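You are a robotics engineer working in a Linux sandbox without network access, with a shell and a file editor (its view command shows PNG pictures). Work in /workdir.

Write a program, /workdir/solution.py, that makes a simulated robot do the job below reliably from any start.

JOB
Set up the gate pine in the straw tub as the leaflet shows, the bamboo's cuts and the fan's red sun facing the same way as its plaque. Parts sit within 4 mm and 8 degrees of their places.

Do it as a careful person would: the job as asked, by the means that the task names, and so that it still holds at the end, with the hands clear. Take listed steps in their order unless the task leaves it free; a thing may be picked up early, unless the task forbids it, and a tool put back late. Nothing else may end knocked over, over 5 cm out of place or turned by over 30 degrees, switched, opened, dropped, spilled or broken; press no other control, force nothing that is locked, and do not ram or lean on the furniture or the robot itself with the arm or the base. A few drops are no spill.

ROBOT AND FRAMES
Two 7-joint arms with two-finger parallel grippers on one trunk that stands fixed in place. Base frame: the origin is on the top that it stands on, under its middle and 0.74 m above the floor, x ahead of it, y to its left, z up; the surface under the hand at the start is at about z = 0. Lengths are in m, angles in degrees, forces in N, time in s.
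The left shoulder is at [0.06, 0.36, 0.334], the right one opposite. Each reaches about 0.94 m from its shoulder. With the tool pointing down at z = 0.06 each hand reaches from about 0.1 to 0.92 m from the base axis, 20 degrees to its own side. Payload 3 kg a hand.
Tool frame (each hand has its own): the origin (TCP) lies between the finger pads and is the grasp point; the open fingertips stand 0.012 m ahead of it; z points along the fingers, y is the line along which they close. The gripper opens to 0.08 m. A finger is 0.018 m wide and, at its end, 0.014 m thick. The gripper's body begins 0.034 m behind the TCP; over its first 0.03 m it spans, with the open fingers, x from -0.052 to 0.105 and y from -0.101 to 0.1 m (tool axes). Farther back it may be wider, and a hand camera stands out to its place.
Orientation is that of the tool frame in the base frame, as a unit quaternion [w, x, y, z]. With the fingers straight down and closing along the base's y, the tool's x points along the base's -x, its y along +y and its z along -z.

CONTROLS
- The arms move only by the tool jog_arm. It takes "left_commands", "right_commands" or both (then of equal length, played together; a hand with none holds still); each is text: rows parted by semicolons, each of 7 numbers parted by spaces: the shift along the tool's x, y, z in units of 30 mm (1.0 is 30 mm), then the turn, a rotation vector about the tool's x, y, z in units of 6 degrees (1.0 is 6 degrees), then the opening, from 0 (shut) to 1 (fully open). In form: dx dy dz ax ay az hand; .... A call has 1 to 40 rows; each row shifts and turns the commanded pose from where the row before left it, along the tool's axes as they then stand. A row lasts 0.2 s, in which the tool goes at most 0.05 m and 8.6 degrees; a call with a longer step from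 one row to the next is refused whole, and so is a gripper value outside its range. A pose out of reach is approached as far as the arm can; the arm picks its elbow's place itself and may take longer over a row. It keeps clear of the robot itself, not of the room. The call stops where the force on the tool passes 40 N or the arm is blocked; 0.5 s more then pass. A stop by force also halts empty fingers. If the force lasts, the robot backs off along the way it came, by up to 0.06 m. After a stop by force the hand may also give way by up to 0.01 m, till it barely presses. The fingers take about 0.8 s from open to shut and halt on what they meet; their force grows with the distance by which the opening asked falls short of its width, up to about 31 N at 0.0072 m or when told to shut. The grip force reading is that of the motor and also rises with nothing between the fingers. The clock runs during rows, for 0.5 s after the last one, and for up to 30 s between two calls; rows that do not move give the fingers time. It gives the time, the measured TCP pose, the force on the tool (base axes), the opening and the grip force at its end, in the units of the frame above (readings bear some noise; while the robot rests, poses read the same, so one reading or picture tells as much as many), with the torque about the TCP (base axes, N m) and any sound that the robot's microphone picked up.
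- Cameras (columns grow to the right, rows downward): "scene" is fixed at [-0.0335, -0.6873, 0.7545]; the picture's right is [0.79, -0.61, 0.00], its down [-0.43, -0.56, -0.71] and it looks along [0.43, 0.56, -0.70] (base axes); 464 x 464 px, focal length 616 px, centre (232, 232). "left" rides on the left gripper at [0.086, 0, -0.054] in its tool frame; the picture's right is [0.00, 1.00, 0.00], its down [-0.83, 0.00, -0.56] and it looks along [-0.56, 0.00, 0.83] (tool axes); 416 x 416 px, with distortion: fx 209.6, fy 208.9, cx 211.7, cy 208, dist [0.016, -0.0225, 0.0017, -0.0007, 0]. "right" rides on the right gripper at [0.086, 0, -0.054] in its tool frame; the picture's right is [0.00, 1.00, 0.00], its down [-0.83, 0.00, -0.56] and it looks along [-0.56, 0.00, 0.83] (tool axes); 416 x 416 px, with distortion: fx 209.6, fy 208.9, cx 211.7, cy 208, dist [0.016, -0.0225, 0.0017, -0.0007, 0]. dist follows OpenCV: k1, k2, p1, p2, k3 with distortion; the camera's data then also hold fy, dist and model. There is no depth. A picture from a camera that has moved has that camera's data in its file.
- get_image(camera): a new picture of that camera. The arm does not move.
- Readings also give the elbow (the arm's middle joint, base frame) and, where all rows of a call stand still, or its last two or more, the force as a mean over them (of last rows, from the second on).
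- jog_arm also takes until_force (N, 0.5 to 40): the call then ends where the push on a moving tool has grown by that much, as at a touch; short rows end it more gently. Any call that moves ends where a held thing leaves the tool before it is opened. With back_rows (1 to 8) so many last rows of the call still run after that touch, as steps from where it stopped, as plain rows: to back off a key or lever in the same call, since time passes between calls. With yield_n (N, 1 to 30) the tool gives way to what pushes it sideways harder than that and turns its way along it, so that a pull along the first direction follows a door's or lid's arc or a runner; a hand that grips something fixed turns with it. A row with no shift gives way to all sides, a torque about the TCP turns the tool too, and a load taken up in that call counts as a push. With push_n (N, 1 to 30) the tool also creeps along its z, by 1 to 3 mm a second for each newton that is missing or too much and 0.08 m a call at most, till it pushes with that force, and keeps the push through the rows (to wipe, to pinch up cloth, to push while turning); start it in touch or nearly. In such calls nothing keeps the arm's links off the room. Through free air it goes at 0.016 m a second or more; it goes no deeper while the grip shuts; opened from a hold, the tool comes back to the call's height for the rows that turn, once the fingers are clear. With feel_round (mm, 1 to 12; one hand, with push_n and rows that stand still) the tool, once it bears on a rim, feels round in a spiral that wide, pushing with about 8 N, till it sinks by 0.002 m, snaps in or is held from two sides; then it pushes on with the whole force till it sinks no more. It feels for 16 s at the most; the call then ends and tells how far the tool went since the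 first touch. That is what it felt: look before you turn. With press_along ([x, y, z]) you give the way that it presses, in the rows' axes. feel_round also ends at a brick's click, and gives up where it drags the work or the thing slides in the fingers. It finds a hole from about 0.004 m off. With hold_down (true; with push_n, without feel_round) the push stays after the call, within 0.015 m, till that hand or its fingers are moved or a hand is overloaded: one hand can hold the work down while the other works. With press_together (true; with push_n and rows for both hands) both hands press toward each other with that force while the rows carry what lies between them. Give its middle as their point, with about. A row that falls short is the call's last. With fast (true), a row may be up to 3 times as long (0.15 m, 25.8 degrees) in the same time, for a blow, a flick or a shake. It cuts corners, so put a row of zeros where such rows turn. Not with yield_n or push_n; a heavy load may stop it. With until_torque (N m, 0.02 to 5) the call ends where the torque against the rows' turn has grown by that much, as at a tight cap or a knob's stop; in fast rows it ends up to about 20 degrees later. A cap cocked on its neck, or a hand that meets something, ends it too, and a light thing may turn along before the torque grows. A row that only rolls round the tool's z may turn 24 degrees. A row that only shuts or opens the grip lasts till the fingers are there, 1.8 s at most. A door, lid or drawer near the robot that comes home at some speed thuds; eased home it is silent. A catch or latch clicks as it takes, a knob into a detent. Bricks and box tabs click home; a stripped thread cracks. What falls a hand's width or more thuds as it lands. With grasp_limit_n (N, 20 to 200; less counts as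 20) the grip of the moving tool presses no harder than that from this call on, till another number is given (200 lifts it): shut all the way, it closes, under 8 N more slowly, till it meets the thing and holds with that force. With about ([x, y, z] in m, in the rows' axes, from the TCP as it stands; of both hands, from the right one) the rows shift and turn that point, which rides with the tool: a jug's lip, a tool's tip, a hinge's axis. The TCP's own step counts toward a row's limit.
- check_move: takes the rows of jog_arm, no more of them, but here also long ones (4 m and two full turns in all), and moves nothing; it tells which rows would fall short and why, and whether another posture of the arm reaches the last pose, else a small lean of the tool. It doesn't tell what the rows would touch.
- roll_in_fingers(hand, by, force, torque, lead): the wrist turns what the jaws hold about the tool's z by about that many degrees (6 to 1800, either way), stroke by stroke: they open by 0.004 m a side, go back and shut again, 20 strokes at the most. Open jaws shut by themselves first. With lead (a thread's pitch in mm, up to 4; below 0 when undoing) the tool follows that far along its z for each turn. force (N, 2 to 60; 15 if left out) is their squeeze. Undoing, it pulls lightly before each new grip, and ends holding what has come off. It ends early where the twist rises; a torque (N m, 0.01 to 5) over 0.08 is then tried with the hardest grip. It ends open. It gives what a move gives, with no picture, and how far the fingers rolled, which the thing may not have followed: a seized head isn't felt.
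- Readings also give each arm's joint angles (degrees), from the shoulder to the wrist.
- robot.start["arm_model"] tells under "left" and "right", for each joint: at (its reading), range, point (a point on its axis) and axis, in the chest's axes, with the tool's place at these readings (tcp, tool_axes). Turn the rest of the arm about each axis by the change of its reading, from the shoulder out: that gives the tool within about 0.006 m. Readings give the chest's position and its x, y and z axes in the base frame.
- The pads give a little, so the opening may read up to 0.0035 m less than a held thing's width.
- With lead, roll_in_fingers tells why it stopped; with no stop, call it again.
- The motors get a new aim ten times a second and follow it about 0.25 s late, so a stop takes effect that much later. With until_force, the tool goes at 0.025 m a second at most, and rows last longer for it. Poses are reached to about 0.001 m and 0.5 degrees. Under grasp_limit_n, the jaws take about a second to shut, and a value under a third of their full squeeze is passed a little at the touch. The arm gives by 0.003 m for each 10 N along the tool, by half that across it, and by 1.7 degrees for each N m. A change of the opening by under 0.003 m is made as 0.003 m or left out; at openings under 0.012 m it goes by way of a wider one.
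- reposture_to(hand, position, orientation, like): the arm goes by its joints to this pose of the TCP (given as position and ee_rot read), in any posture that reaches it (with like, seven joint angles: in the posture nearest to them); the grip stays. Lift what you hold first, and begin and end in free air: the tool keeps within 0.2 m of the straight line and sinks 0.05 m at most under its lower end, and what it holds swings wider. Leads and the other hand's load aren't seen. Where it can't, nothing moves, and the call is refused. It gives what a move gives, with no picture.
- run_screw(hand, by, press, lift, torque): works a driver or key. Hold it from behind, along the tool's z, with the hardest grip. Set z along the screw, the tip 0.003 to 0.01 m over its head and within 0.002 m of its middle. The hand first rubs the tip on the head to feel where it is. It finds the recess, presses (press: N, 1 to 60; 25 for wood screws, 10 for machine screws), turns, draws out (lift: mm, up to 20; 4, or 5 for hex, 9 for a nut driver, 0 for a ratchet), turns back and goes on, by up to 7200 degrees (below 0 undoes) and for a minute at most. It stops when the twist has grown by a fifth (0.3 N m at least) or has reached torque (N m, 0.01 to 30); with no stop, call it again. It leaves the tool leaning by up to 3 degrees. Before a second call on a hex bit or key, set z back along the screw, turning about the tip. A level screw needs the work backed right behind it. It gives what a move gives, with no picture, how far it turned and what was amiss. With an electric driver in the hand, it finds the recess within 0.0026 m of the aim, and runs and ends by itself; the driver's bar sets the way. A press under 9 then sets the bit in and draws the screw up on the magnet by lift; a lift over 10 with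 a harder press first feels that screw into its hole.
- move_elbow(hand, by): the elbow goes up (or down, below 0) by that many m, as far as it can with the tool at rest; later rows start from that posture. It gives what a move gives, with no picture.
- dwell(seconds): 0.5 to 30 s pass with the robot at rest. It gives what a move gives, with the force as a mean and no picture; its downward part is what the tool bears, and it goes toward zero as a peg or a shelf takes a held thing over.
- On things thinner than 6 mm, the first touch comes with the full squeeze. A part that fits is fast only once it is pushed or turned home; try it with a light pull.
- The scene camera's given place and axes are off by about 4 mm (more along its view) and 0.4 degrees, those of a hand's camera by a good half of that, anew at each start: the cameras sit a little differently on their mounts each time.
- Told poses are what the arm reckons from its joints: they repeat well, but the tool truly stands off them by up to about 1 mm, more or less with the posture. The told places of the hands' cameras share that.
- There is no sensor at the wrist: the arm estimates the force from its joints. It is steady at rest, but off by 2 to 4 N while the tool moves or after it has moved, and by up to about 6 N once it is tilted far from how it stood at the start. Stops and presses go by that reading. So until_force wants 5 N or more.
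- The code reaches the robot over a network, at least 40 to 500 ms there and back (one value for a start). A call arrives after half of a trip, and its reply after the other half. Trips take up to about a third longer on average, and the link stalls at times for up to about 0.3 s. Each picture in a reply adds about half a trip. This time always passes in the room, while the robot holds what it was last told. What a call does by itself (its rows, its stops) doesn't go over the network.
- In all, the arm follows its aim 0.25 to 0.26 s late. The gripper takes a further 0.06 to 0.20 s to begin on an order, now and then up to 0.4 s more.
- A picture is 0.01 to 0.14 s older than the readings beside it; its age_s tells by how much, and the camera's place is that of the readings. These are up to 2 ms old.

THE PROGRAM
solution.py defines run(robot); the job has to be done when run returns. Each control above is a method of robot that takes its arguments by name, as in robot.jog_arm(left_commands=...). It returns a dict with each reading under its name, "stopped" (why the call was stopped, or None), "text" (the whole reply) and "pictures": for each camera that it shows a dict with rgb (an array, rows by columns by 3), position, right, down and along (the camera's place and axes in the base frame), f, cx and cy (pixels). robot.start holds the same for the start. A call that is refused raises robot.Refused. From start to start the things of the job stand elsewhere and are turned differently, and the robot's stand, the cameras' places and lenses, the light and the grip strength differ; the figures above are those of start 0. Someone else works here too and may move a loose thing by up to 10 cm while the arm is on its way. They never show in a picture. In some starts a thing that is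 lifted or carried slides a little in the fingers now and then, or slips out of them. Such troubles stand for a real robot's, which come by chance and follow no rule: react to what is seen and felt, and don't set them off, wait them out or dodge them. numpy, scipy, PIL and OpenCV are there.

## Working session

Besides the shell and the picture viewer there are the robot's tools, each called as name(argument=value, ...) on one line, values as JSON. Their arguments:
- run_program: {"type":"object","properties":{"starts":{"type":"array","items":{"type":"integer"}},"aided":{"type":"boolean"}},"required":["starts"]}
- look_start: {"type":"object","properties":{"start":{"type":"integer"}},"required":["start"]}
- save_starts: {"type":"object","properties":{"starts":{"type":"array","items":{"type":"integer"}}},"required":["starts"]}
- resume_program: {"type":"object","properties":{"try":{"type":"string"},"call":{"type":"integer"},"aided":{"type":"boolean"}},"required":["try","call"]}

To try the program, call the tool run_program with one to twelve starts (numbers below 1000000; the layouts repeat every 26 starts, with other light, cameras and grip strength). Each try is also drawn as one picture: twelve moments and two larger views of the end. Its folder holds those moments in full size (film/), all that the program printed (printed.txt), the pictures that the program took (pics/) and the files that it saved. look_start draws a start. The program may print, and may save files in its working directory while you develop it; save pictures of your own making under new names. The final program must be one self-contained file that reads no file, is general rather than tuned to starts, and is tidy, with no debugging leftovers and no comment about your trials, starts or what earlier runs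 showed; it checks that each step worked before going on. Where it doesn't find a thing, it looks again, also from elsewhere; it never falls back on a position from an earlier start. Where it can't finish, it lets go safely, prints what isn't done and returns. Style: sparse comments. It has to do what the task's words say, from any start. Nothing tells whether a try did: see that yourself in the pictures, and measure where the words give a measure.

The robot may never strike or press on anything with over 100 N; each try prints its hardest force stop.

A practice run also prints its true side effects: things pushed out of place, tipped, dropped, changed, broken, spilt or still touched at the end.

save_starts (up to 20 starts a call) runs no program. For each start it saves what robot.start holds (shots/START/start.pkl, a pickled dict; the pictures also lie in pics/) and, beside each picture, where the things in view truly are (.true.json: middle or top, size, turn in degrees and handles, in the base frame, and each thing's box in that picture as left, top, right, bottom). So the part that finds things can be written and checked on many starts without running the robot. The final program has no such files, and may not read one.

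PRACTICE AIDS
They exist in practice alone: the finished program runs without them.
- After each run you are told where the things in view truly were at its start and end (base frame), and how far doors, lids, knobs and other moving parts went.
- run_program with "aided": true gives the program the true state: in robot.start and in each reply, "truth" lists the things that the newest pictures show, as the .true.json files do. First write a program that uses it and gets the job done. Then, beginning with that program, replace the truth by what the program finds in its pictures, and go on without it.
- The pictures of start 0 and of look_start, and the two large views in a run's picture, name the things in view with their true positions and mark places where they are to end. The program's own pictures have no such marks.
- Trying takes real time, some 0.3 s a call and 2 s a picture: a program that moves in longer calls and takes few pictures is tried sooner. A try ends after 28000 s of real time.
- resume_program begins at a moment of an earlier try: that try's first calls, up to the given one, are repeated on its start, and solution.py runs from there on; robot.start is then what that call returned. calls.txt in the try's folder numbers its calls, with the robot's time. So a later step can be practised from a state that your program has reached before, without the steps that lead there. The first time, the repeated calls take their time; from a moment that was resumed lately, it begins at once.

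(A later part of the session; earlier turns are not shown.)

run_program(starts=[235,238,242,246,248,250,252,253,254,255,256,257], aided=true)

```text
start 235: the program ran to its end; ended at 514 s after 202 calls; force stops 0; side effects: none; picture: runs/032_start235/film.png
truly, at the start (base frame, m): straw tub middle [0.256, 0.101, 0.038], turned -158.0 degrees; tall bamboo pole middle [0.452, 0.352, 0.125], turned -56.0 degrees; medium bamboo pole middle [0.451, 0.297, 0.108], turned -131.0 degrees; short bamboo pole middle [0.453, 0.407, 0.09], turned -71.0 degrees; straw rope ring middle [0.264, 0.388, 0.007], turned 16.0 degrees; pine sprig middle [0.355, -0.328, 0.019], turned -82.0 degrees; pine sprig middle [0.476, 0.02, 0.019], turned 144.0 degrees; berry sprig middle [0.461, -0.178, 0.018], turned -51.0 degrees; gold fan middle [0.36, -0.22, 0.069], turned -115.0 degrees; leaflet middle [0.675, 0.029, 0.133], turned -89.0 degrees; pole stand middle [0.452, 0.352, 0.02], turned -91.0 degrees; clay flower pot middle [0.66, 0.63, 0.07], turned -90.0 degrees
truly, at the end (base frame, m): straw tub middle [0.257, 0.099, 0.038], turned -159.0 degrees; tall bamboo pole middle [0.266, 0.076, 0.147], turned -156.0 degrees; medium bamboo pole middle [0.27, 0.112, 0.13], turned -158.0 degrees; short bamboo pole middle [0.208, 0.106, 0.157], turned -158.0 degrees; straw rope ring middle [0.264, 0.388, 0.007], turned 16.0 degrees; pine sprig middle [0.355, -0.328, 0.019], turned -82.0 degrees; pine sprig middle [0.476, 0.02, 0.019], turned 144.0 degrees; berry sprig middle [0.461, -0.178, 0.018], turned -51.0 degrees; ornamental cabbage middle [0.123, -0.139, 0.014], turned 52.0 degrees; gold fan middle [0.36, -0.22, 0.069], turned -115.0 degrees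; sprig stand middle [0.32, -0.15, 0.021], turned -90.0 degrees; pole stand middle [0.452, 0.352, 0.02], turned -91.0 degrees
no clear way for the left arm
no clear way for the left arm
no clear way for the left arm
no clear way for the left arm
no clear way for the left arm
no clear way for the left arm
no clear way for the left arm
Not done: short pole, left pine, right pine, fan, cabbage, berry, ring

start 238: the program ran to its end; ended at 1678 s after 777 calls; force stops 0; side effects: none; picture: runs/032_start238/film.png
truly, at the start (base frame, m): straw tub middle [0.356, 0.016, 0.038], turned -102.0 degrees; tall bamboo pole middle [0.395, 0.246, 0.125], turned -67.0 degrees; medium bamboo pole middle [0.384, 0.192, 0.108], turned -142.0 degrees; short bamboo pole middle [0.405, 0.3, 0.09], turned -82.0 degrees; straw rope ring middle [0.13, 0.106, 0.007], turned -10.0 degrees; pine sprig middle [0.153, -0.052, 0.019], turned 17.0 degrees; pine sprig middle [0.461, -0.142, 0.019], turned 122.0 degrees; berry sprig middle [0.195, -0.393, 0.04], turned -53.0 degrees; ornamental cabbage middle [0.486, -0.268, 0.014], turned -117.0 degrees; gold fan middle [0.307, -0.339, 0.069], turned -113.0 degrees; pole stand middle [0.395, 0.246, 0.02], turned -102.0 degrees; leaflet middle [0.666, -0.004, 0.133], turned -86.0 degrees; twine ball middle [0.66, -0.51, 0.035], turned -90.0 degrees; sprig stand middle [0.265, -0.27, 0.021], turned -88.0 degrees; clay flower pot middle [0.66, 0.53, 0.07], turned -90.0 degrees
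truly, at the end (base frame, m): straw tub middle [0.356, 0.016, 0.038], turned -102.0 degrees; tall bamboo pole middle [0.381, 0.01, 0.147], turned -102.0 degrees; medium bamboo pole middle [0.352, 0.035, 0.13], turned -99.0 degrees; short bamboo pole middle [0.345, 0.0, 0.112], turned -102.0 degrees; straw rope ring middle [0.36, 0.016, 0.082], turned 144.0 degrees; pine sprig middle [0.397, 0.075, 0.108], turned -57.0 degrees; pine sprig middle [0.369, -0.055, 0.108], turned -175.0 degrees; berry sprig middle [0.332, 0.08, 0.091], turned -48.0 degrees; ornamental cabbage middle [0.291, 0.03, 0.078], turned 66.0 degrees; gold fan middle [0.308, -0.032, 0.093], turned -102.0 degrees
the ring slipped out of the right hand
The gate pine is set up.

start 242: the program ran to its end; ended at 1772 s after 790 calls; force stops 0; side effects: none; picture: runs/032_start242/film.png
truly, at the start (base frame, m): straw tub middle [0.38, 0.006, 0.038], turned 108.0 degrees; tall bamboo pole middle [0.387, 0.262, 0.125], turned -54.0 degrees; medium bamboo pole middle [0.388, 0.207, 0.108], turned -129.0 degrees; short bamboo pole middle [0.386, 0.317, 0.09], turned -69.0 degrees; straw rope ring middle [0.19, 0.27, 0.007], turned 26.0 degrees; pine sprig middle [0.403, -0.141, 0.019], turned -134.0 degrees; pine sprig middle [0.47, -0.398, 0.019], turned 60.0 degrees; berry sprig middle [0.472, -0.283, 0.018], turned -103.0 degrees; ornamental cabbage middle [0.146, -0.068, 0.014], turned -164.0 degrees; gold fan middle [0.36, -0.32, 0.069], turned -115.0 degrees; leaflet middle [0.663, 0.009, 0.133], turned -93.0 degrees; sprig stand middle [0.32, -0.25, 0.021], turned -90.0 degrees; twine ball middle [0.66, -0.51, 0.035], turned -90.0 degrees; pole stand middle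 [0.387, 0.262, 0.02], turned -89.0 degrees
truly, at the end (base frame, m): straw tub middle [0.38, 0.006, 0.038], turned 108.0 degrees; tall bamboo pole middle [0.356, -0.001, 0.147], turned 111.0 degrees; medium bamboo pole middle [0.392, -0.007, 0.13], turned 108.0 degrees; short bamboo pole middle [0.383, 0.025, 0.112], turned 107.0 degrees; straw rope ring middle [0.378, 0.006, 0.082], turned -104.0 degrees; pine sprig middle [0.377, -0.065, 0.108], turned 26.0 degrees; pine sprig middle [0.334, 0.061, 0.108], turned -166.0 degrees; berry sprig middle [0.433, -0.036, 0.091], turned 153.0 degrees; ornamental cabbage middle [0.443, 0.028, 0.078], turned 58.0 degrees; gold fan middle [0.398, 0.073, 0.093], turned 108.0 degrees
no view of the short pole
no view of the medium pole
the pine slipped out of the right hand
The gate pine is set up.

start 246: the program ran to its end; ended at 1764 s after 811 calls; force stops 0; side effects: none; picture: runs/032_start246/film.png
truly, at the start (base frame, m): straw tub middle [0.347, -0.01, 0.038], turned -90.0 degrees; tall bamboo pole middle [0.34, 0.252, 0.125], turned -52.0 degrees; medium bamboo pole middle [0.343, 0.197, 0.108], turned -127.0 degrees; short bamboo pole middle [0.338, 0.307, 0.09], turned -67.0 degrees; straw rope ring middle [0.146, 0.151, 0.007], turned 103.0 degrees; pine sprig middle [0.481, -0.011, 0.019], turned 159.0 degrees; pine sprig middle [0.186, -0.258, 0.019], turned -156.0 degrees; berry sprig middle [0.165, -0.061, 0.018], turned -170.0 degrees; ornamental cabbage middle [0.376, -0.423, 0.014], turned -102.0 degrees; gold fan middle [0.427, -0.291, 0.069], turned -112.0 degrees; leaflet middle [0.645, -0.018, 0.133], turned -91.0 degrees; sprig stand middle [0.383, -0.223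, 0.021], turned -87.0 degrees; twine ball middle [0.66, -0.51, 0.035], turned -90.0 degrees; clay flower pot middle [0.66, 0.53, 0.07], turned -90.0 degrees
truly, at the end (base frame, m): straw tub middle [0.329, 0.008, 0.038], turned -91.0 degrees; tall bamboo pole middle [0.354, 0.007, 0.147], turned -88.0 degrees; medium bamboo pole middle [0.321, 0.024, 0.13], turned -91.0 degrees; short bamboo pole middle [0.321, -0.009, 0.112], turned -91.0 degrees; straw rope ring middle [0.333, 0.007, 0.082], turned -62.0 degrees; pine sprig middle [0.356, -0.059, 0.108], turned 60.0 degrees; pine sprig middle [0.355, 0.072, 0.108], turned -66.0 degrees; berry sprig middle [0.293, 0.066, 0.091], turned -90.0 degrees; ornamental cabbage middle [0.261, 0.008, 0.078], turned 51.0 degrees; gold fan middle [0.292, -0.049, 0.093], turned -90.0 degrees
the right arm did not get through: out of reach
The gate pine is set up.

start 248: the program ran to its end; ended at 1783 s after 744 calls; force stops 0; side effects: none; picture: runs/032_start248/film.png
truly, at the start (base frame, m): straw tub middle [0.38, 0.1, 0.038], turned 95.0 degrees; tall bamboo pole middle [0.369, 0.333, 0.125], turned -71.0 degrees; medium bamboo pole middle [0.353, 0.28, 0.108], turned -146.0 degrees; short bamboo pole middle [0.384, 0.385, 0.09], turned -86.0 degrees; straw rope ring middle [0.187, 0.252, 0.007], turned -35.0 degrees; pine sprig middle [0.153, 0.037, 0.019], turned 74.0 degrees; pine sprig middle [0.432, -0.332, 0.019], turned -91.0 degrees; berry sprig middle [0.106, -0.199, 0.018], turned -13.0 degrees; ornamental cabbage middle [0.403, -0.086, 0.014], turned 174.0 degrees; gold fan middle [0.36, -0.22, 0.069], turned -115.0 degrees; pole stand middle [0.369, 0.333, 0.02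], turned -106.0 degrees; leaflet middle [0.648, 0.079, 0.133], turned -94.0 degrees; twine ball middle [0.66, -0.41, 0.035], turned -90.0 degrees
truly, at the end (base frame, m): straw tub middle [0.38, 0.093, 0.038], turned 90.0 degrees; tall bamboo pole middle [0.356, 0.092, 0.147], turned 91.0 degrees; medium bamboo pole middle [0.389, 0.076, 0.13], turned 90.0 degrees; short bamboo pole middle [0.388, 0.111, 0.112], turned 90.0 degrees; straw rope ring middle [0.378, 0.092, 0.082], turned 102.0 degrees; pine sprig middle [0.354, 0.158, 0.108], turned -31.0 degrees; pine sprig middle [0.354, 0.027, 0.108], turned -163.0 degrees; berry sprig middle [0.419, 0.036, 0.091], turned 55.0 degrees; ornamental cabbage middle [0.448, 0.094, 0.078], turned -164.0 degrees; gold fan middle [0.417, 0.15, 0.093], turned 91.0 degrees
The gate pine is set up.

start 250: the program ran to its end; ended at 2270 s after 969 calls; force stops 0; side effects: none; picture: runs/032_start250/film.png
truly, at the start (base frame, m): straw tub middle [0.347, -0.11, 0.038], turned -90.0 degrees; tall bamboo pole middle [0.433, 0.12, 0.125], turned -33.0 degrees; medium bamboo pole middle [0.454, 0.069, 0.108], turned -108.0 degrees; short bamboo pole middle [0.412, 0.171, 0.09], turned -48.0 degrees; straw rope ring middle [0.168, 0.153, 0.007], turned -102.0 degrees; pine sprig middle [0.176, -0.015, 0.019], turned 111.0 degrees; pine sprig middle [0.476, -0.087, 0.019], turned 1.0 degrees; berry sprig middle [0.208, -0.406, 0.018], turned -29.0 degrees; ornamental cabbage middle [0.196, -0.261, 0.014], turned -119.0 degrees; gold fan middle [0.463, -0.38, 0.069], turned -90.0 degrees; leaflet middle [0.662, -0.021, 0.133], turned -84.0 degrees; clay flower pot middle [0.66, 0.43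, 0.07], turned -90.0 degrees; sprig stand middle [0.398, -0.333, 0.021], turned -65.0 degrees; pole stand middle [0.433, 0.12, 0.02], turned -68.0 degrees; twine ball middle [0.66, -0.61, 0.035], turned -90.0 degrees
truly, at the end (base frame, m): straw tub middle [0.335, -0.133, 0.038], turned -89.0 degrees; tall bamboo pole middle [0.361, -0.133, 0.147], turned -90.0 degrees; medium bamboo pole middle [0.327, -0.116, 0.13], turned -89.0 degrees; short bamboo pole middle [0.327, -0.151, 0.112], turned -91.0 degrees; straw rope ring middle [0.339, -0.132, 0.082], turned 90.0 degrees; pine sprig middle [0.362, -0.067, 0.108], turned -13.0 degrees; pine sprig middle [0.363, -0.199, 0.108], turned 54.0 degrees; berry sprig middle [0.297, -0.076, 0.091], turned 40.0 degrees; ornamental cabbage middle [0.267, -0.133, 0.078], turned 81.0 degrees; gold fan middle [0.299, -0.19, 0.093], turned -90.0 degrees
the left arm has no way down with the ring
the right arm did not get through: out of reach
no clear way for the left arm
the right arm did not get through: out of reach
the right arm did not get through: out of reach
the right arm did not get through: out of reach
the right arm did not get through: out of reach
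The gate pine is set up.

start 252: the program ran to its end; ended at 1668 s after 793 calls; force stops 0; side effects: none; picture: runs/032_start252/film.png
truly, at the start (base frame, m): straw tub middle [0.181, -0.036, 0.038], turned 84.0 degrees; tall bamboo pole middle [0.371, 0.223, 0.125], turned -53.0 degrees; medium bamboo pole middle [0.372, 0.168, 0.108], turned -128.0 degrees; short bamboo pole middle [0.369, 0.278, 0.09], turned -68.0 degrees; straw rope ring middle [0.132, 0.162, 0.007], turned -94.0 degrees; pine sprig middle [0.537, -0.215, 0.019], turned 175.0 degrees; pine sprig middle [0.424, -0.452, 0.019], turned 85.0 degrees; berry sprig middle [0.386, -0.037, 0.018], turned 31.0 degrees; ornamental cabbage middle [0.461, -0.352, 0.014], turned -78.0 degrees; gold fan middle [0.347, -0.33, 0.069], turned -117.0 degrees; leaflet middle [0.588, 0.113, 0.133], turned -88.0 degrees; sprig stand middle [0.309, -0.259, 0.021], turned -92.0 degrees; twine ball middle [0.66, -0.51, 0.035], turned -90.0 degrees; pole stand middle [0.371, 0.223, 0.02], turned -88.0 degrees
truly, at the end (base frame, m): straw tub middle [0.181, -0.036, 0.038], turned 84.0 degrees; tall bamboo pole middle [0.157, -0.034, 0.147], turned 87.0 degrees; medium bamboo pole middle [0.188, -0.053, 0.13], turned 86.0 degrees; short bamboo pole middle [0.191, -0.021, 0.112], turned 84.0 degrees; straw rope ring middle [0.18, -0.035, 0.082], turned -154.0 degrees; pine sprig middle [0.147, -0.097, 0.108], turned -142.0 degrees; pine sprig middle [0.162, 0.032, 0.108], turned -34.0 degrees; berry sprig middle [0.211, -0.096, 0.091], turned 156.0 degrees; ornamental cabbage middle [0.249, -0.043, 0.078], turned -121.0 degrees; gold fan middle [0.224, 0.017, 0.093], turned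 84.0 degrees
the ring slipped out of the right hand
the left arm has no way down with the ring
The gate pine is set up.

start 253: the program ran to its end; ended at 1578 s after 708 calls; force stops 0; side effects: none; picture: runs/032_start253/film.png
truly, at the start (base frame, m): straw tub middle [0.384, 0.011, 0.038], turned 93.0 degrees; tall bamboo pole middle [0.322, 0.267, 0.125], turned -29.0 degrees; medium bamboo pole middle [0.346, 0.218, 0.108], turned -104.0 degrees; short bamboo pole middle [0.298, 0.317, 0.09], turned -44.0 degrees; straw rope ring middle [0.145, 0.206, 0.007], turned -127.0 degrees; pine sprig middle [0.458, -0.351, 0.019], turned -17.0 degrees; pine sprig middle [0.186, -0.216, 0.019], turned 179.0 degrees; berry sprig middle [0.16, -0.027, 0.018], turned 139.0 degrees; ornamental cabbage middle [0.438, -0.166, 0.014], turned 171.0 degrees; gold fan middle [0.355, -0.322, 0.069], turned -112.0 degrees; leaflet middle [0.64, 0.011, 0.133], turned -94.0 degrees; sprig stand middle [0.311, -0.255, 0.021], turned -87.0 degrees; twine ball middle [0.66, -0.51, 0.035], turned -90.0 degrees; clay flower pot middle [0.66, 0.53, 0.07], turned -90.0 degrees; pole stand middle [0.322, 0.267, 0.02], turned -64.0 degrees
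truly, at the end (base frame, m): straw tub middle [0.384, 0.011, 0.038], turned 93.0 degrees; tall bamboo pole middle [0.359, 0.009, 0.147], turned 93.0 degrees; medium bamboo pole middle [0.392, -0.006, 0.13], turned 93.0 degrees; short bamboo pole middle [0.391, 0.027, 0.112], turned 94.0 degrees; straw rope ring middle [0.381, 0.01, 0.082], turned -54.0 degrees; pine sprig middle [0.361, -0.057, 0.108], turned -134.0 degrees; pine sprig middle [0.356, 0.077, 0.108], turned -12.0 degrees; berry sprig middle [0.424, -0.044, 0.091], turned -96.0 degrees; ornamental cabbage middle [0.452, 0.014, 0.078], turned 105.0 degrees; gold fan middle [0.418, 0.07, 0.093], turned 93.0 degrees
The gate pine is set up.

start 254: the program ran to its end; ended at 1818 s after 731 calls; force stops 0; side effects: none; picture: runs/032_start254/film.png
truly, at the start (base frame, m): straw tub middle [0.18, 0.037, 0.038], turned -116.0 degrees; tall bamboo pole middle [0.354, 0.316, 0.125], turned -25.0 degrees; medium bamboo pole middle [0.382, 0.268, 0.108], turned -100.0 degrees; short bamboo pole middle [0.327, 0.364, 0.09], turned -40.0 degrees; straw rope ring middle [0.194, 0.268, 0.007], turned 99.0 degrees; pine sprig middle [0.418, -0.064, 0.019], turned -117.0 degrees; pine sprig middle [0.383, 0.03, 0.019], turned -89.0 degrees; berry sprig middle [0.389, -0.173, 0.018], turned 97.0 degrees; ornamental cabbage middle [0.435, -0.26, 0.014], turned -98.0 degrees; gold fan middle [0.259, -0.267, 0.069], turned -114.0 degrees; clay flower pot middle [0.61, 0.58, 0.07], turned -90.0 degrees; pole stand middle [0.354, 0.316, 0.02], turned -60.0 degrees; leaflet middle [0.578, 0.072, 0.133], turned -89.0 degrees
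truly, at the end (base frame, m): straw tub middle [0.18, 0.037, 0.038], turned -116.0 degrees; tall bamboo pole middle [0.202, 0.027, 0.147], turned -116.0 degrees; medium bamboo pole middle [0.18, 0.055, 0.13], turned -116.0 degrees; short bamboo pole middle [0.165, 0.026, 0.112], turned -115.0 degrees; straw rope ring middle [0.182, 0.035, 0.082], turned -5.0 degrees; pine sprig middle [0.175, -0.033, 0.108], turned -134.0 degrees; pine sprig middle [0.232, 0.085, 0.108], turned -18.0 degrees; berry sprig middle [0.389, -0.173, 0.018], turned 97.0 degrees; ornamental cabbage middle [0.449, -0.503, 0.015], turned -151.0 degrees; gold fan middle [0.121, 0.002, 0.093], turned -116.0 degrees
no view of the fan
no view of the fan
no clear way for the right arm
no clear way for the left arm
no clear way for the left arm
no clear way for the right arm
no clear way for the right arm
no clear way for the right arm
no clear way for the left arm
no clear way for the right arm
no clear way for the right arm
no clear way for the right arm
Not done: cabbage, berry

start 255: the program ran to its end; ended at 1510 s after 755 calls; force stops 0; side effects: none; picture: runs/032_start255/film.png
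truly, at the start (base frame, m): straw tub middle [0.347, -0.01, 0.038], turned -90.0 degrees; tall bamboo pole middle [0.335, 0.28, 0.125], turned -40.0 degrees; medium bamboo pole middle [0.349, 0.227, 0.108], turned -115.0 degrees; short bamboo pole middle [0.321, 0.333, 0.09], turned -55.0 degrees; straw rope ring middle [0.18, 0.208, 0.007], turned 13.0 degrees; pine sprig middle [0.448, 0.1, 0.019], turned 0.0 degrees; pine sprig middle [0.439, -0.201, 0.019], turned 173.0 degrees; berry sprig middle [0.158, -0.011, 0.018], turned -165.0 degrees; ornamental cabbage middle [0.489, -0.384, 0.015], turned 126.0 degrees; gold fan middle [0.354, -0.346, 0.069], turned -111.0 degrees; leaflet middle [0.668, 0.086, 0.133], turned -88.0 degrees; sprig stand middle [0.31, -0.279, 0.021], turned -86.0 degrees; pole stand middle [0.335, 0.28, 0.02], turned -75.0 degrees; clay flower pot middle [0.66, 0.53, 0.07], turned -90.0 degrees
truly, at the end (base frame, m): straw tub middle [0.347, -0.01, 0.038], turned -90.0 degrees; tall bamboo pole middle [0.372, -0.009, 0.147], turned -90.0 degrees; medium bamboo pole middle [0.34, 0.008, 0.13], turned -89.0 degrees; short bamboo pole middle [0.34, -0.027, 0.112], turned -92.0 degrees; straw rope ring middle [0.35, -0.01, 0.082], turned 34.0 degrees; pine sprig middle [0.374, 0.056, 0.108], turned -25.0 degrees; pine sprig middle [0.373, -0.077, 0.108], turned -66.0 degrees; berry sprig middle [0.309, 0.047, 0.091], turned -129.0 degrees; ornamental cabbage middle [0.28, -0.009, 0.078], turned -122.0 degrees; gold fan middle [0.31, -0.067, 0.093], turned -89.0 degrees
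The gate pine is set up.

start 256: the program ran to its end; ended at 1643 s after 652 calls; force stops 0; side effects: none; picture: runs/032_start256/film.png
truly, at the start (base frame, m): straw tub middle [0.416, 0.009, 0.038], turned 161.0 degrees; tall bamboo pole middle [0.366, 0.277, 0.125], turned -37.0 degrees; medium bamboo pole middle [0.384, 0.224, 0.108], turned -112.0 degrees; short bamboo pole middle [0.349, 0.329, 0.09], turned -52.0 degrees; straw rope ring middle [0.207, 0.123, 0.007], turned -89.0 degrees; pine sprig middle [0.476, -0.325, 0.019], turned 163.0 degrees; pine sprig middle [0.112, -0.129, 0.019], turned 155.0 degrees; berry sprig middle [0.245, -0.07, 0.018], turned -6.0 degrees; ornamental cabbage middle [0.166, -0.063, 0.014], turned 8.0 degrees; gold fan middle [0.368, -0.327, 0.069], turned -108.0 degrees; pole stand middle [0.366, 0.277, 0.02], turned -72.0 degrees; leaflet middle [0.653, 0.015, 0.133], turned -89.0 degrees; clay flower pot middle [0.66, 0.53, 0.07], turned -90.0 degrees; twine ball middle [0.66, -0.51, 0.035], turned -90.0 degrees
truly, at the end (base frame, m): straw tub middle [0.416, 0.009, 0.038], turned 161.0 degrees; tall bamboo pole middle [0.407, -0.015, 0.147], turned 162.0 degrees; medium bamboo pole middle [0.434, 0.012, 0.13], turned 161.0 degrees; short bamboo pole middle [0.403, 0.022, 0.112], turned 156.0 degrees; straw rope ring middle [0.415, 0.006, 0.082], turned -136.0 degrees; pine sprig middle [0.47, -0.039, 0.108], turned -9.0 degrees; pine sprig middle [0.344, 0.005, 0.108], turned 102.0 degrees; berry sprig middle [0.482, 0.025, 0.091], turned 40.0 degrees; ornamental cabbage middle [0.437, 0.072, 0.078], turned -71.0 degrees; gold fan middle [0.374, 0.062, 0.093], turned 162.0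 degrees
no view of the tall pole
The gate pine is set up.

start 257: the program ran to its end; ended at 1676 s after 731 calls; force stops 0; side effects: none; picture: runs/032_start257/film.png
truly, at the start (base frame, m): straw tub middle [0.391, 0.124, 0.038], turned 88.0 degrees; tall bamboo pole middle [0.339, 0.38, 0.125], turned -46.0 degrees; medium bamboo pole middle [0.347, 0.326, 0.108], turned -121.0 degrees; short bamboo pole middle [0.33, 0.435, 0.09], turned -61.0 degrees; straw rope ring middle [0.193, 0.137, 0.007], turned -131.0 degrees; pine sprig middle [0.398, -0.097, 0.061], turned 100.0 degrees; pine sprig middle [0.127, -0.116, 0.019], turned 170.0 degrees; berry sprig middle [0.476, -0.136, 0.018], turned -85.0 degrees; ornamental cabbage middle [0.492, -0.029, 0.014], turned 112.0 degrees; gold fan middle [0.36, -0.22, 0.069], turned -115.0 degrees; leaflet middle [0.677, 0.055, 0.133], turned -89.0 degrees; pole stand middle [0.339, 0.38, 0.02], turned -81.0 degrees; clay flower pot middle [0.66, 0.63, 0.07], turned -90.0 degrees
truly, at the end (base frame, m): straw tub middle [0.391, 0.124, 0.038], turned 88.0 degrees; tall bamboo pole middle [0.367, 0.125, 0.147], turned 88.0 degrees; medium bamboo pole middle [0.398, 0.107, 0.13], turned 88.0 degrees; short bamboo pole middle [0.399, 0.141, 0.112], turned 88.0 degrees; straw rope ring middle [0.388, 0.125, 0.082], turned -105.0 degrees; pine sprig middle [0.361, 0.059, 0.108], turned -86.0 degrees; pine sprig middle [0.367, 0.191, 0.108], turned -24.0 degrees; berry sprig middle [0.426, 0.066, 0.091], turned -140.0 degrees; ornamental cabbage middle [0.458, 0.121, 0.078], turned -107.0 degrees; gold fan middle [0.43, 0.18, 0.093], turned 88.0 degrees
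The gate pine is set up.
```

```bash
cd /workdir; grep -n "===== short pole" runs/032_start235/spy.txt; awk '/===== short pole/{f=1} f' runs/032_start235/spy.txt | cut -c1-230 | tail -95
```

```text
221:## ===== short pole short pole t=422
## ===== short pole short pole t=422
167 reposture_to {'hand': 'left', 'like': [0, -55, 0, 125, 0, 100, 0]} t=428.4 p=[0.304, 0.3601, 0.6034] q=[0, -55, 0, 125, 0, 100, 0] w=0.0799 F=[2.0, 0.3, 0.5]  
168 reposture_to {'hand': 'left', 'like': [9, 11, 16, 140, -60, 79, 65]} t=431.4 p=[0.4727, 0.3364, 0.1719] q=[10, 11, 15, 140, -60, 79, 64] w=0.0799 F=[2.8, -1.2, 3.5]  
169 jog_arm {'left_commands': '2 rows'} t=432.7 p=[0.473, 0.3363, 0.1517] q=[10, 14, 14, 139, -61, 78, 67] w=0.0799 F=[1.9, -2.7, 2.6]  
170 get_image {'camera': 'left'} shot 46
171 jog_arm {'left_commands': '2 rows'} t=434.9 p=[0.4721, 0.3362, 0.1715] q=[10, 11, 15, 140, -60, 78, 64] w=0.0799 F=[2.2, -0.4, 0.5]  
172 reposture_to {'hand': 'left', 'like': [21, 23, 5, 129, -50, 86, -61]} t=439.1 p=[0.4693, 0.3259, 0.1371] q=[20, 23, 6, 129, -50, 86, -61] w=0.0799 F=[1.5, -2.2, 2.9]  
173 jog_arm {'left_commands': '2 rows'} t=440.4 p=[0.4516, 0.3267, 0.1279] q=[21, 22, 6, 132, -50, 85, -59] w=0.0799 F=[2.1, -1.7, 2.7]  
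174 get_image {'camera': 'left'} shot 47
## fit short pole [46, 47] ok q [0.66, 0.58] sd [0.74, 0.61, 0.44] 0.6 e[-0.2, 4.6, 1.6] t1.1 y-0.2 tub 
## plan_pick short pole short pole left price 11.0 at [3.0, -3.0, 115.0] lean 77 w28 cpu 3
175 jog_arm {'left_commands': '2 rows'} t=447.7 p=[0.4517, 0.3267, 0.1279] q=[21, 22, 6, 132, -50, 85, -59] w=0.0419 F=[2.0, -1.7, 2.6]  
176 jog_arm {'left_commands': '2 rows'} t=449.0 p=[0.4691, 0.3256, 0.1369] q=[20, 23, 6, 129, -50, 86, -61] w=0.0419 F=[1.6, -1.7, 2.5]  
177 reposture_to {'hand': 'left', 'like': [10, 11, 15, 140, -60, 78, 64]} t=453.1 p=[0.4724, 0.3354, 0.1714] q=[14, 11, 11, 140, -59, 78, 64] w=0.0419 F=[1.5, -1.9, 3.0]  
178 reposture_to {'hand': 'left', 'like': [72, -8, -42, 157, -79, 88, -29]} t=456.3 p=[0.4361, 0.3665, 0.2441] q=[67, -7, -37, 157, -79, 88, -29] w=0.0419 F=[2.1, -1.7, 2.2]  
179 jog_arm {'left_commands': '6 rows'} t=458.5 p=[0.4346, 0.3664, 0.1636] q=[65, 12, -36, 154, -76, 75, -19] w=0.0419 F=[2.1, -3.4, 2.0]  
180 get_image {'camera': 'left'} shot 48
181 jog_arm {'left_commands': '16 rows', 'until_force': 12} t=463.2 p=[0.4513, 0.4064, 0.1243] q=[62, 22, -40, 152, -81, 65, -13] w=0.0419 F=[4.3, -2.7, 1.9]  
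182 jog_arm {'left_commands': '2 rows'} t=464.9 p=[0.4512, 0.4063, 0.1244] q=[62, 22, -40, 152, -81, 65, -13] w=0.0267 F=[4.2, -2.8, 2.0]  
183 jog_arm {'left_commands': '8 rows'} t=467.4 p=[0.451, 0.4067, 0.1839] q=[64, 7, -42, 155, -83, 75, -21] w=0.0267 F=[3.9, -2.9, 2.7]  
184 get_image {'camera': 'right'} shot 49
## plan_place left price 8.5 at [4.0, -3.0, 115.0] lean 77 w28 
## plan_handover ('right price 0.0 at [-3.0, 2.0, 72.0] lean 64 w28', np.float64(15.5)) cpu 1
## insert
185 jog_arm {'left_commands': '2 rows'} t=470.9 p=[0.4514, 0.4066, 0.2043] q=[64, 2, -42, 156, -84, 78, -24] w=0.0267 F=[2.9, -2.4, 0.9]  
186 reposture_to {'hand': 'left', 'like': [41, -44, 24, 160, -112, 29, 15]} t=477.8 p=[0.2803, -0.0086, 0.4139] q=[42, -44, 24, 160, -112, 29, 15] w=0.0264 F=[1.6, 1.7, 1.0]  
187 reposture_to {'hand': 'left', 'like': [18, -89, 91, 165, -140, -20, 53]} t=481.0 p=[0.2093, 0.1083, 0.2302] q=[18, -88, 92, 164, -144, -20, 58] w=0.0264 F=[2.2, 0.1, 0.9]  
188 get_image {'camera': 'left'} shot 50
189 reposture_to {'hand': 'right', 'like': [11, 3, 34, 96, -9, 109, -93]} t=485.1 p=[0.4216, -0.0597, 0.4477] q=[14, 3, 30, 96, -9, 109, -93] w=0.0799 F=[2.4, -2.4, 0.6]  
190 reposture_to {'hand': 'right', 'like': [22, 61, 67, 67, -18, 119, -185]} t=488.3 p=[0.2954, 0.1659, 0.2839] q=[22, 60, 67, 68, -18, 119, -186] w=0.0799 F=[3.3, -4.4, -0.9]  
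191 jog_arm {'right_commands': '-0.0127 0.0083 0.3445 0.0331 -0.0075 0.0360 1.0000'} t=489.5 p=[0.2892, 0.1597, 0.2773] q=[20, 60, 67, 71, -18, 117, -185] w=0.0799 F=[1.8, -2.1, -2.5]  
192 get_image {'camera': 'right'} shot 51
193 jog_arm {'right_commands': '0.0081 -0.0008 -0.3267 -0.0039 0.0028 0.0022 1.0000'} t=491.6 p=[0.2953, 0.1653, 0.2837] q=[22, 60, 67, 68, -18, 119, -185] w=0.0799 F=[2.4, -4.9, -0.3]  
194 reposture_to {'hand': 'right', 'like': [14, 3, 30, 96, -9, 109, -93]} t=494.8 p=[0.4221, -0.0605, 0.4472] q=[12, 3, 33, 96, -9, 109, -93] w=0.0799 F=[2.8, -1.8, -1.7]  
195 reposture_to {'hand': 'right', 'like': [18, 10, 32, 118, 34, 78, -45]} t=497.0 p=[0.2969, 0.0941, 0.2856] q=[16, 10, 35, 118, 33, 78, -45] w=0.0799 F=[1.0, -4.2, 0.4]  
196 get_image {'camera': 'right'} shot 52
## fit short pole [51, 52, 50] ok q [0.7, 0.8, 0.5] sd [0.44, 0.42, 0.25] 0.5 e[0.7, 1.3, 1.1] t-0.6 y0.4 tub e[1.1, 1.7, -0.5] t0.0 y-0.1
## gauge 5.1
## plan_place None again
## plan_place None 
197 reposture_to {'hand': 'right', 'like': [0, -55, 0, 125, 0, 100, 0]} t=503.4 p=[0.3037, -0.3604, 0.6032] q=[0, -55, 0, 125, 0, 100, 0] w=0.0799 F=[-0.2, -1.3, -1.3]  
198 get_image {'camera': 'right'} shot 53
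## plan_place None 
## plan_handover None cpu 1
## plan_place None 
## plan_handover None cpu 1
## put_down
199 jog_arm {'left_commands': '40 rows', 'until_force': 7} t=508.4 p=[0.21, 0.1077, 0.1915] q=[17, -90, 100, 163, -137, -19, 60] w=0.0264 F=[2.5, 0.7, 3.6]  stopped in row 10 (left hand): the force on the tool changed by as much a
200 jog_arm {'left_commands': '2 rows'} t=510.1 p=[0.21, 0.1077, 0.1915] q=[17, -90, 100, 163, -137, -19, 60] w=0.0416 F=[2.6, 1.0, 2.4]  
201 jog_arm {'left_commands': '8 rows'} t=512.5 p=[0.1769, 0.1185, 0.1994] q=[24, -91, 101, 162, -144, -27, 68] w=0.0416 F=[2.7, 1.9, 0.7]  
202 jog_arm {'left_commands': '0.1268 -0.2945 -0.1084 0.0196 0.0027 -0.0118 0.5237'} t=513.6 p=[0.1774, 0.1277, 0.2039] q=[26, -91, 101, 164, -144, -27, 68] w=0.0416 F=[3.4, -1.1, 0.3]  
## PRINT no clear way for the left arm
## PRINT no clear way for the left arm
## PRINT no clear way for the left arm
## PRINT resurvey
## overview
## PRINT no clear way for the left arm
## PRINT no clear way for the left arm
## PRINT no clear way for the left arm
## PRINT no clear way for the left arm
## PRINT Not done: short pole, left pine, right pine, fan, cabbage, berry, ring
## END real 1846 cpu 344 pics 54
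```

View /workdir/runs/032_start235/film.png

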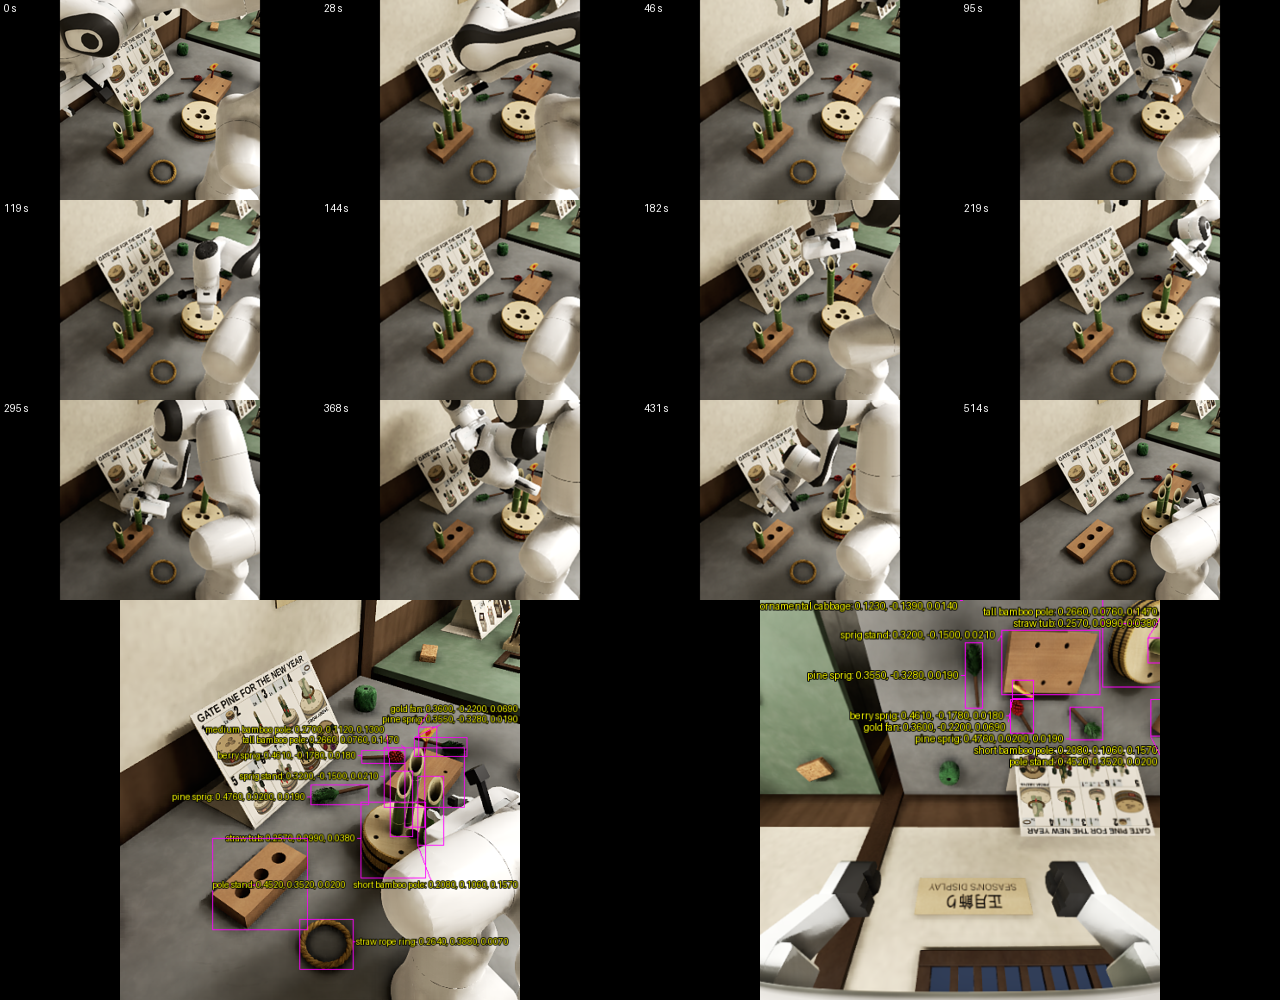

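```bash
cd /workdir; awk '/===== fan/{f=1} f' runs/032_start254/spy.txt | grep -n "^##" | cut -c1-200 | head -70; tail -62 runs/032_start254/spy.txt | cut -c1-200 | grep -v "^## PRINT no clear" | tail -48
```

```text
1:## ===== fan fan t=994
11:## fit fan [105, 106] ok q [0.91, 0.68] sd [0.55, 0.61, 0.43] 0.4 e[0.4, 1.2, -0.6] t0.1 y0.7 tub 
12:## plan_pick fan fan None cpu 7
13:## plan_pick fan fan left price 6.5 at [-0.0, 0.0, 112.0] lean 0 w5 cpu 11
14:## SNUG fan 6.5
25:## plan_place None 
26:## plan_handover None cpu 7
27:## plan_place left price 5.9 at [0.0, -1.0, 112.0] lean 0 w6 
28:## SNUG left 5.9
29:## insert
36:## PRINT no view of the fan
38:## plan_place None 
39:## plan_handover None cpu 6
40:## plan_place left price 9.0 at [0.0, -1.0, 112.0] lean 0 w6 
41:## plan_handover ('right price 0.0 at [3.0, 0.0, 70.0] lean 120 w10', np.float64(12.1)) cpu 9
42:## SNUG left 9.0
43:## insert
48:## PRINT no view of the fan
50:## plan_place None 
51:## plan_handover None cpu 6
52:## plan_place left price 12.3 at [0.0, -1.0, 112.0] lean 0 w6 
53:## plan_handover ('right price 0.0 at [3.0, 0.0, 70.0] lean 120 w10', np.float64(12.1)) cpu 9
54:## SNUG left 12.1
55:## hand_over
65:## fit fan [114, 115, 113] ok q [0.79, 0.83, 0.77] sd [0.47, 0.35, 0.36] 0.3 e[-0.6, 1.5, 0.5] t-0.9 y0.1 tub 
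66:## gauge 2.0
72:## slippage 0.0 e[-0.6, 1.6, 0.5] t-0.9 y0.1
80:## plan_place None 
81:## plan_handover None cpu 7
82:## plan_place None 
83:## plan_handover ('left price 0.0 at [0.0, -0.0, 112.0] lean 0 w5', np.float64(12.4)) cpu 8
84:## SNUG right 12.4
85:## hand_over
96:## fit fan [120, 121, 119] ok q [0.9, 0.74, 0.73] sd [0.47, 0.37, 0.41] 0.2 e[-0.1, 0.0, 1.3] t0.2 y0.1 tub 
97:## gauge 3.8
104:## slippage 0.0 e[-0.2, -1.0, 1.3] t0.2 y0.1
113:## plan_place None 
114:## plan_handover None cpu 6
115:## plan_place left price 5.9 at [-0.0, 0.0, 112.0] lean 0 w6 
116:## SNUG left 5.9
117:## insert
130:## fit fan [126, 127, 125] ok q [0.78, 0.65, 0.68] sd [0.46, 0.41, 0.28] 0.4 e[-0.6, 0.9, -0.5] t0.3 y0.6 tub e[-0.7, 1.2, -0.5] t0.0 y0.2
131:## gauge 2.7
132:## plan_place left price 5.3 at [2.0, 1.0, 112.0] lean 0 w6 again
138:## slippage 0.0 e[-0.1, 0.8, 0.2] t0.1 y0.2
161:## fit fan [131, 132] ok q [0.7, 0.55] sd [0.84, 0.77, 0.36] 0.6 e[0.1, -0.3, -2.5] t0.6 y0.4 tub e[-1.0, 0.2, -0.5] t0.0 y0.2
162:## misfit fan 0.09 [ 0.1 -0.1 -2. ] 0.2
163:## ===== cabbage cabbage t=1345
175:## fit cabbage [133, 134] ok q [0.87, 0.74] sd [0.52, 0.52, 0.44] 0.0 e[0.8, 1.1, 0.9] t0.1 y0.0 tub 
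176:## plan_pick cabbage cabbage right price 9.1 at [-0.0, 2.0, 80.0] lean 90 w44 cpu 14
186:## plan_place right price 5.4 at [-1.0, -2.0, 80.0] lean 90 w39 
187:## insert
188:## PRINT no clear way for the right arm
190:## plan_place right price 13.9 at [-1.0, -2.0, 80.0] lean 90 w39 
191:## plan_handover ('left price 0.0 at [0.0, -2.0, 81.0] lean 67 w44', np.float64(11.0)) cpu 4
192:## plan_place right price 13.1 at [-1.0, -2.0, 80.0] lean 90 w39 
193:## plan_handover ('left price 0.0 at [0.0, -2.0, 81.0] lean 67 w44', np.float64(10.9)) cpu 5
194:## hand_over
204:## fit cabbage [139, 140, 138] ok q [0.8, 0.81, 0.55] sd [0.45, 0.5, 0.43] 0.0 e[-1.1, 0.5, 1.5] t1.2 y0.0 tub 
205:## gauge 4.6
212:## slippage 0.0 e[-1.1, 0.5, 1.5] t1.2 y0.0
220:## plan_place left price 6.5 at [0.0, -2.0, 81.0] lean 67 w42 
221:## plan_handover ('right price 0.0 at [-0.0, 2.0, 81.0] lean 67 w44', np.float64(13.1)) cpu 4
222:## insert
223:## PRINT no clear way for the left arm
225:## plan_place left price 11.9 at [0.0, -2.0, 81.0] lean 67 w42 
226:## plan_handover ('right price 0.0 at [-0.0, 2.0, 81.0] lean 67 w44', np.float64(13.1)) cpu 4
227:## plan_place left price 10.5 at [0.0, -2.0, 81.0] lean 67 w42 
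228:## plan_handover ('right price 0.0 at [-0.0, 2.0, 81.0] lean 67 w44', np.float64(13.0)) cpu 4
229:## insert
## gauge 1.5
704 jog_arm {'right_commands': '2 rows'} t=1712.6 p=[0.3339, -0.0442, 0.5878] q=[11, -38, 16, 123, 42, 81, -129] w=0.0578 F=[0.7, -1.4, 0.9]  
705 jog_arm {'right_commands': '-0.1061 -0.1672 -0.2602 -0.0062 -0.0052 0.0053 0.7250'} t=1714.2 p=[0.3336, -0.0432, 0.5982] q=[11, -38, 16, 121, 42, 82, -128] w=0.0578 F=[-0.4, -0.3, 0.1]  
706 reposture_to {'hand': 'right', 'like': [0, -55, 0, 125, 0, 100, 0]} t=1718.0 p=[0.3034, -0.3606, 0.6039] q=[0, -55, 0, 125, 0, 100, 0] w=0.0578 F=[1.5, -1.1, 0.0]  
707 reposture_to {'hand': 'right', 'like': [-14, -35, 23, 152, 100, 99, -159]} t=1722.5 p=[0.3713, -0.0748, 0.4804] q=[-14, -35, 24, 152, 100, 100, -159] w=0.0578 F=[-1.1, -1.6, 2.7]  
708 jog_arm {'right_commands': '0.0199 -0.0022 0.3338 0.0042 0.0427 0.0149 0.7250'} t=1723.3 p=[0.3706, -0.0645, 0.4798] q=[-14, -36, 25, 152, 101, 98, -159] w=0.0578 F=[0.9, -3.1, 3.0]  
709 get_image {'camera': 'left'} shot 173
710 get_image {'camera': 'right'} shot 174
## slippage 0.0 e[0.6, 1.0, 0.1] t-0.2 y0.0
711 jog_arm {'right_commands': '16 rows', 'until_force': 12} t=1728.7 p=[0.3605, -0.0013, 0.4795] q=[-10, -35, 32, 150, 110, 91, -158] w=0.0578 F=[0.8, -2.5, 2.1]  
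712 jog_arm {'right_commands': '2 rows'} t=1730.5 p=[0.3599, -0.0, 0.4793] q=[-10, -35, 32, 150, 109, 91, -158] w=0.0415 F=[-1.7, -1.2, 1.9]  
713 jog_arm {'left_commands': '2 rows'} t=1732.6 p=[0.3624, 0.002, 0.4816] q=[12, -30, 14, 148, 102, 79, 81] w=0.0574 F=[-1.5, -0.1, -0.3]  
714 jog_arm {'left_commands': '14 rows'} t=1736.0 p=[0.3699, 0.0652, 0.4816] q=[9, -32, 6, 151, 94, 86, 82] w=0.0574 F=[-0.5, -0.4, -0.3]  
715 reposture_to {'hand': 'left', 'like': [0, -55, 0, 125, 0, 100, 0]} t=1739.0 p=[0.3033, 0.3607, 0.6031] q=[0, -55, 0, 125, 0, 100, 0] w=0.0574 F=[-0.6, 0.2, 0.9]  
716 jog_arm {'left_commands': '2 rows'} t=1740.4 p=[0.3034, 0.3605, 0.6031] q=[0, -55, 0, 125, 0, 100, 0] w=0.08 F=[-0.6, 0.2, 0.9]  
717 get_image {'camera': 'left'} shot 175
## plan_place None 
## plan_handover ('left price 0.0 at [-0.0, -2.0, 81.0] lean 67 w44', np.float64(35.9)) cpu 4
## plan_place right price 10.5 at [1.0, -2.0, 81.0] lean 101 w43 
## plan_handover ('left price 0.0 at [-0.0, -2.0, 81.0] lean 67 w44', np.float64(33.4)) cpu 5
## SNUG right 10.5
## insert
718 get_image {'camera': 'left'} shot 176
## plan_place None 
## plan_handover ('left price 0.0 at [-0.0, -2.0, 81.0] lean 67 w44', np.float64(35.9)) cpu 4
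## plan_place right price 20.6 at [1.0, -2.0, 81.0] lean 101 w43 
## plan_handover ('left price 0.0 at [-0.0, -2.0, 81.0] lean 67 w44', np.float64(33.4)) cpu 5
## SNUG right 20.6
## insert
719 get_image {'camera': 'left'} shot 177
## plan_place None 
## plan_handover ('left price 0.0 at [-0.0, -2.0, 81.0] lean 67 w44', np.float64(35.9)) cpu 4
## plan_place right price 30.6 at [1.0, -2.0, 81.0] lean 101 w43 
## plan_handover ('left price 0.0 at [-0.0, -2.0, 81.0] lean 67 w44', np.float64(33.4)) cpu 4
## SNUG right 30.6
## insert
## put_down
- reposture_to {'hand': 'right', 'like': [-21, 9, 2, 149, 16, 36, -1]} REFUSED it found no way there; nothing moved
720 reposture_to {'hand': 'right', 'like': [-16, -13, 17, 149, 63, 64, -80]} t=1802.8 p=[0.4588, -0.2263, 0.2552] q=[-15, -13, 16, 149, 63, 64, -80] w=0.0413 F=[0.7, -1.0, 1.8]  
721 reposture_to {'hand': 'right', 'like': [-21, 9, 2, 149, 16, 36, -1]} t=1805.5 p=[0.4296, -0.4697, 0.0859] q=[-24, 9, 5, 149, 15, 36, 0] w=0.0413 F=[-0.5, 0.1, 1.5]  
722 jog_arm {'right_commands': '13 rows', 'until_force': 7} t=1809.0 p=[0.4289, -0.4709, 0.0231] q=[-22, 20, 4, 147, 19, 27, -4] w=0.0413 F=[0.4, -1.2, 2.4]  stopped in row 13 (right hand): the force 
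723 jog_arm {'right_commands': '2 rows'} t=1810.2 p=[0.4289, -0.4708, 0.023] q=[-22, 20, 4, 147, 19, 27, -4] w=0.0574 F=[0.1, -0.8, 1.3]  
724 jog_arm {'right_commands': '14 rows'} t=1813.6 p=[0.4346, -0.4785, 0.0876] q=[-21, 10, 2, 148, 16, 37, -1] w=0.0574 F=[0.2, -0.4, -0.9]  
725 jog_arm {'right_commands': '0.0901 0.0496 -0.3096 0.0057 0.0024 0.0009 0.7125'} t=1814.4 p=[0.4343, -0.4784, 0.0967] q=[-21, 8, 1, 148, 15, 39, -1] w=0.0574 F=[0.0, -0.9, -0.4]  
726 reposture_to {'hand': 'right', 'like': [0, -55, 0, 125, 0, 100, 0]} t=1816.9 p=[0.3033, -0.36, 0.6031] q=[0, -55, 0, 125, 0, 100, 0] w=0.0574 F=[1.5, -1.0, 0.2]  
727 jog_arm {'right_commands': '2 rows'} t=1818.3 p=[0.3031, -0.36, 0.6032] q=[0, -55, 0, 125, 0, 100, 0] w=0.08 F=[1.4, -0.7, -0.2]  
## PRINT Not done: cabbage, berry
## END real 3481 cpu 778 pics 178
```

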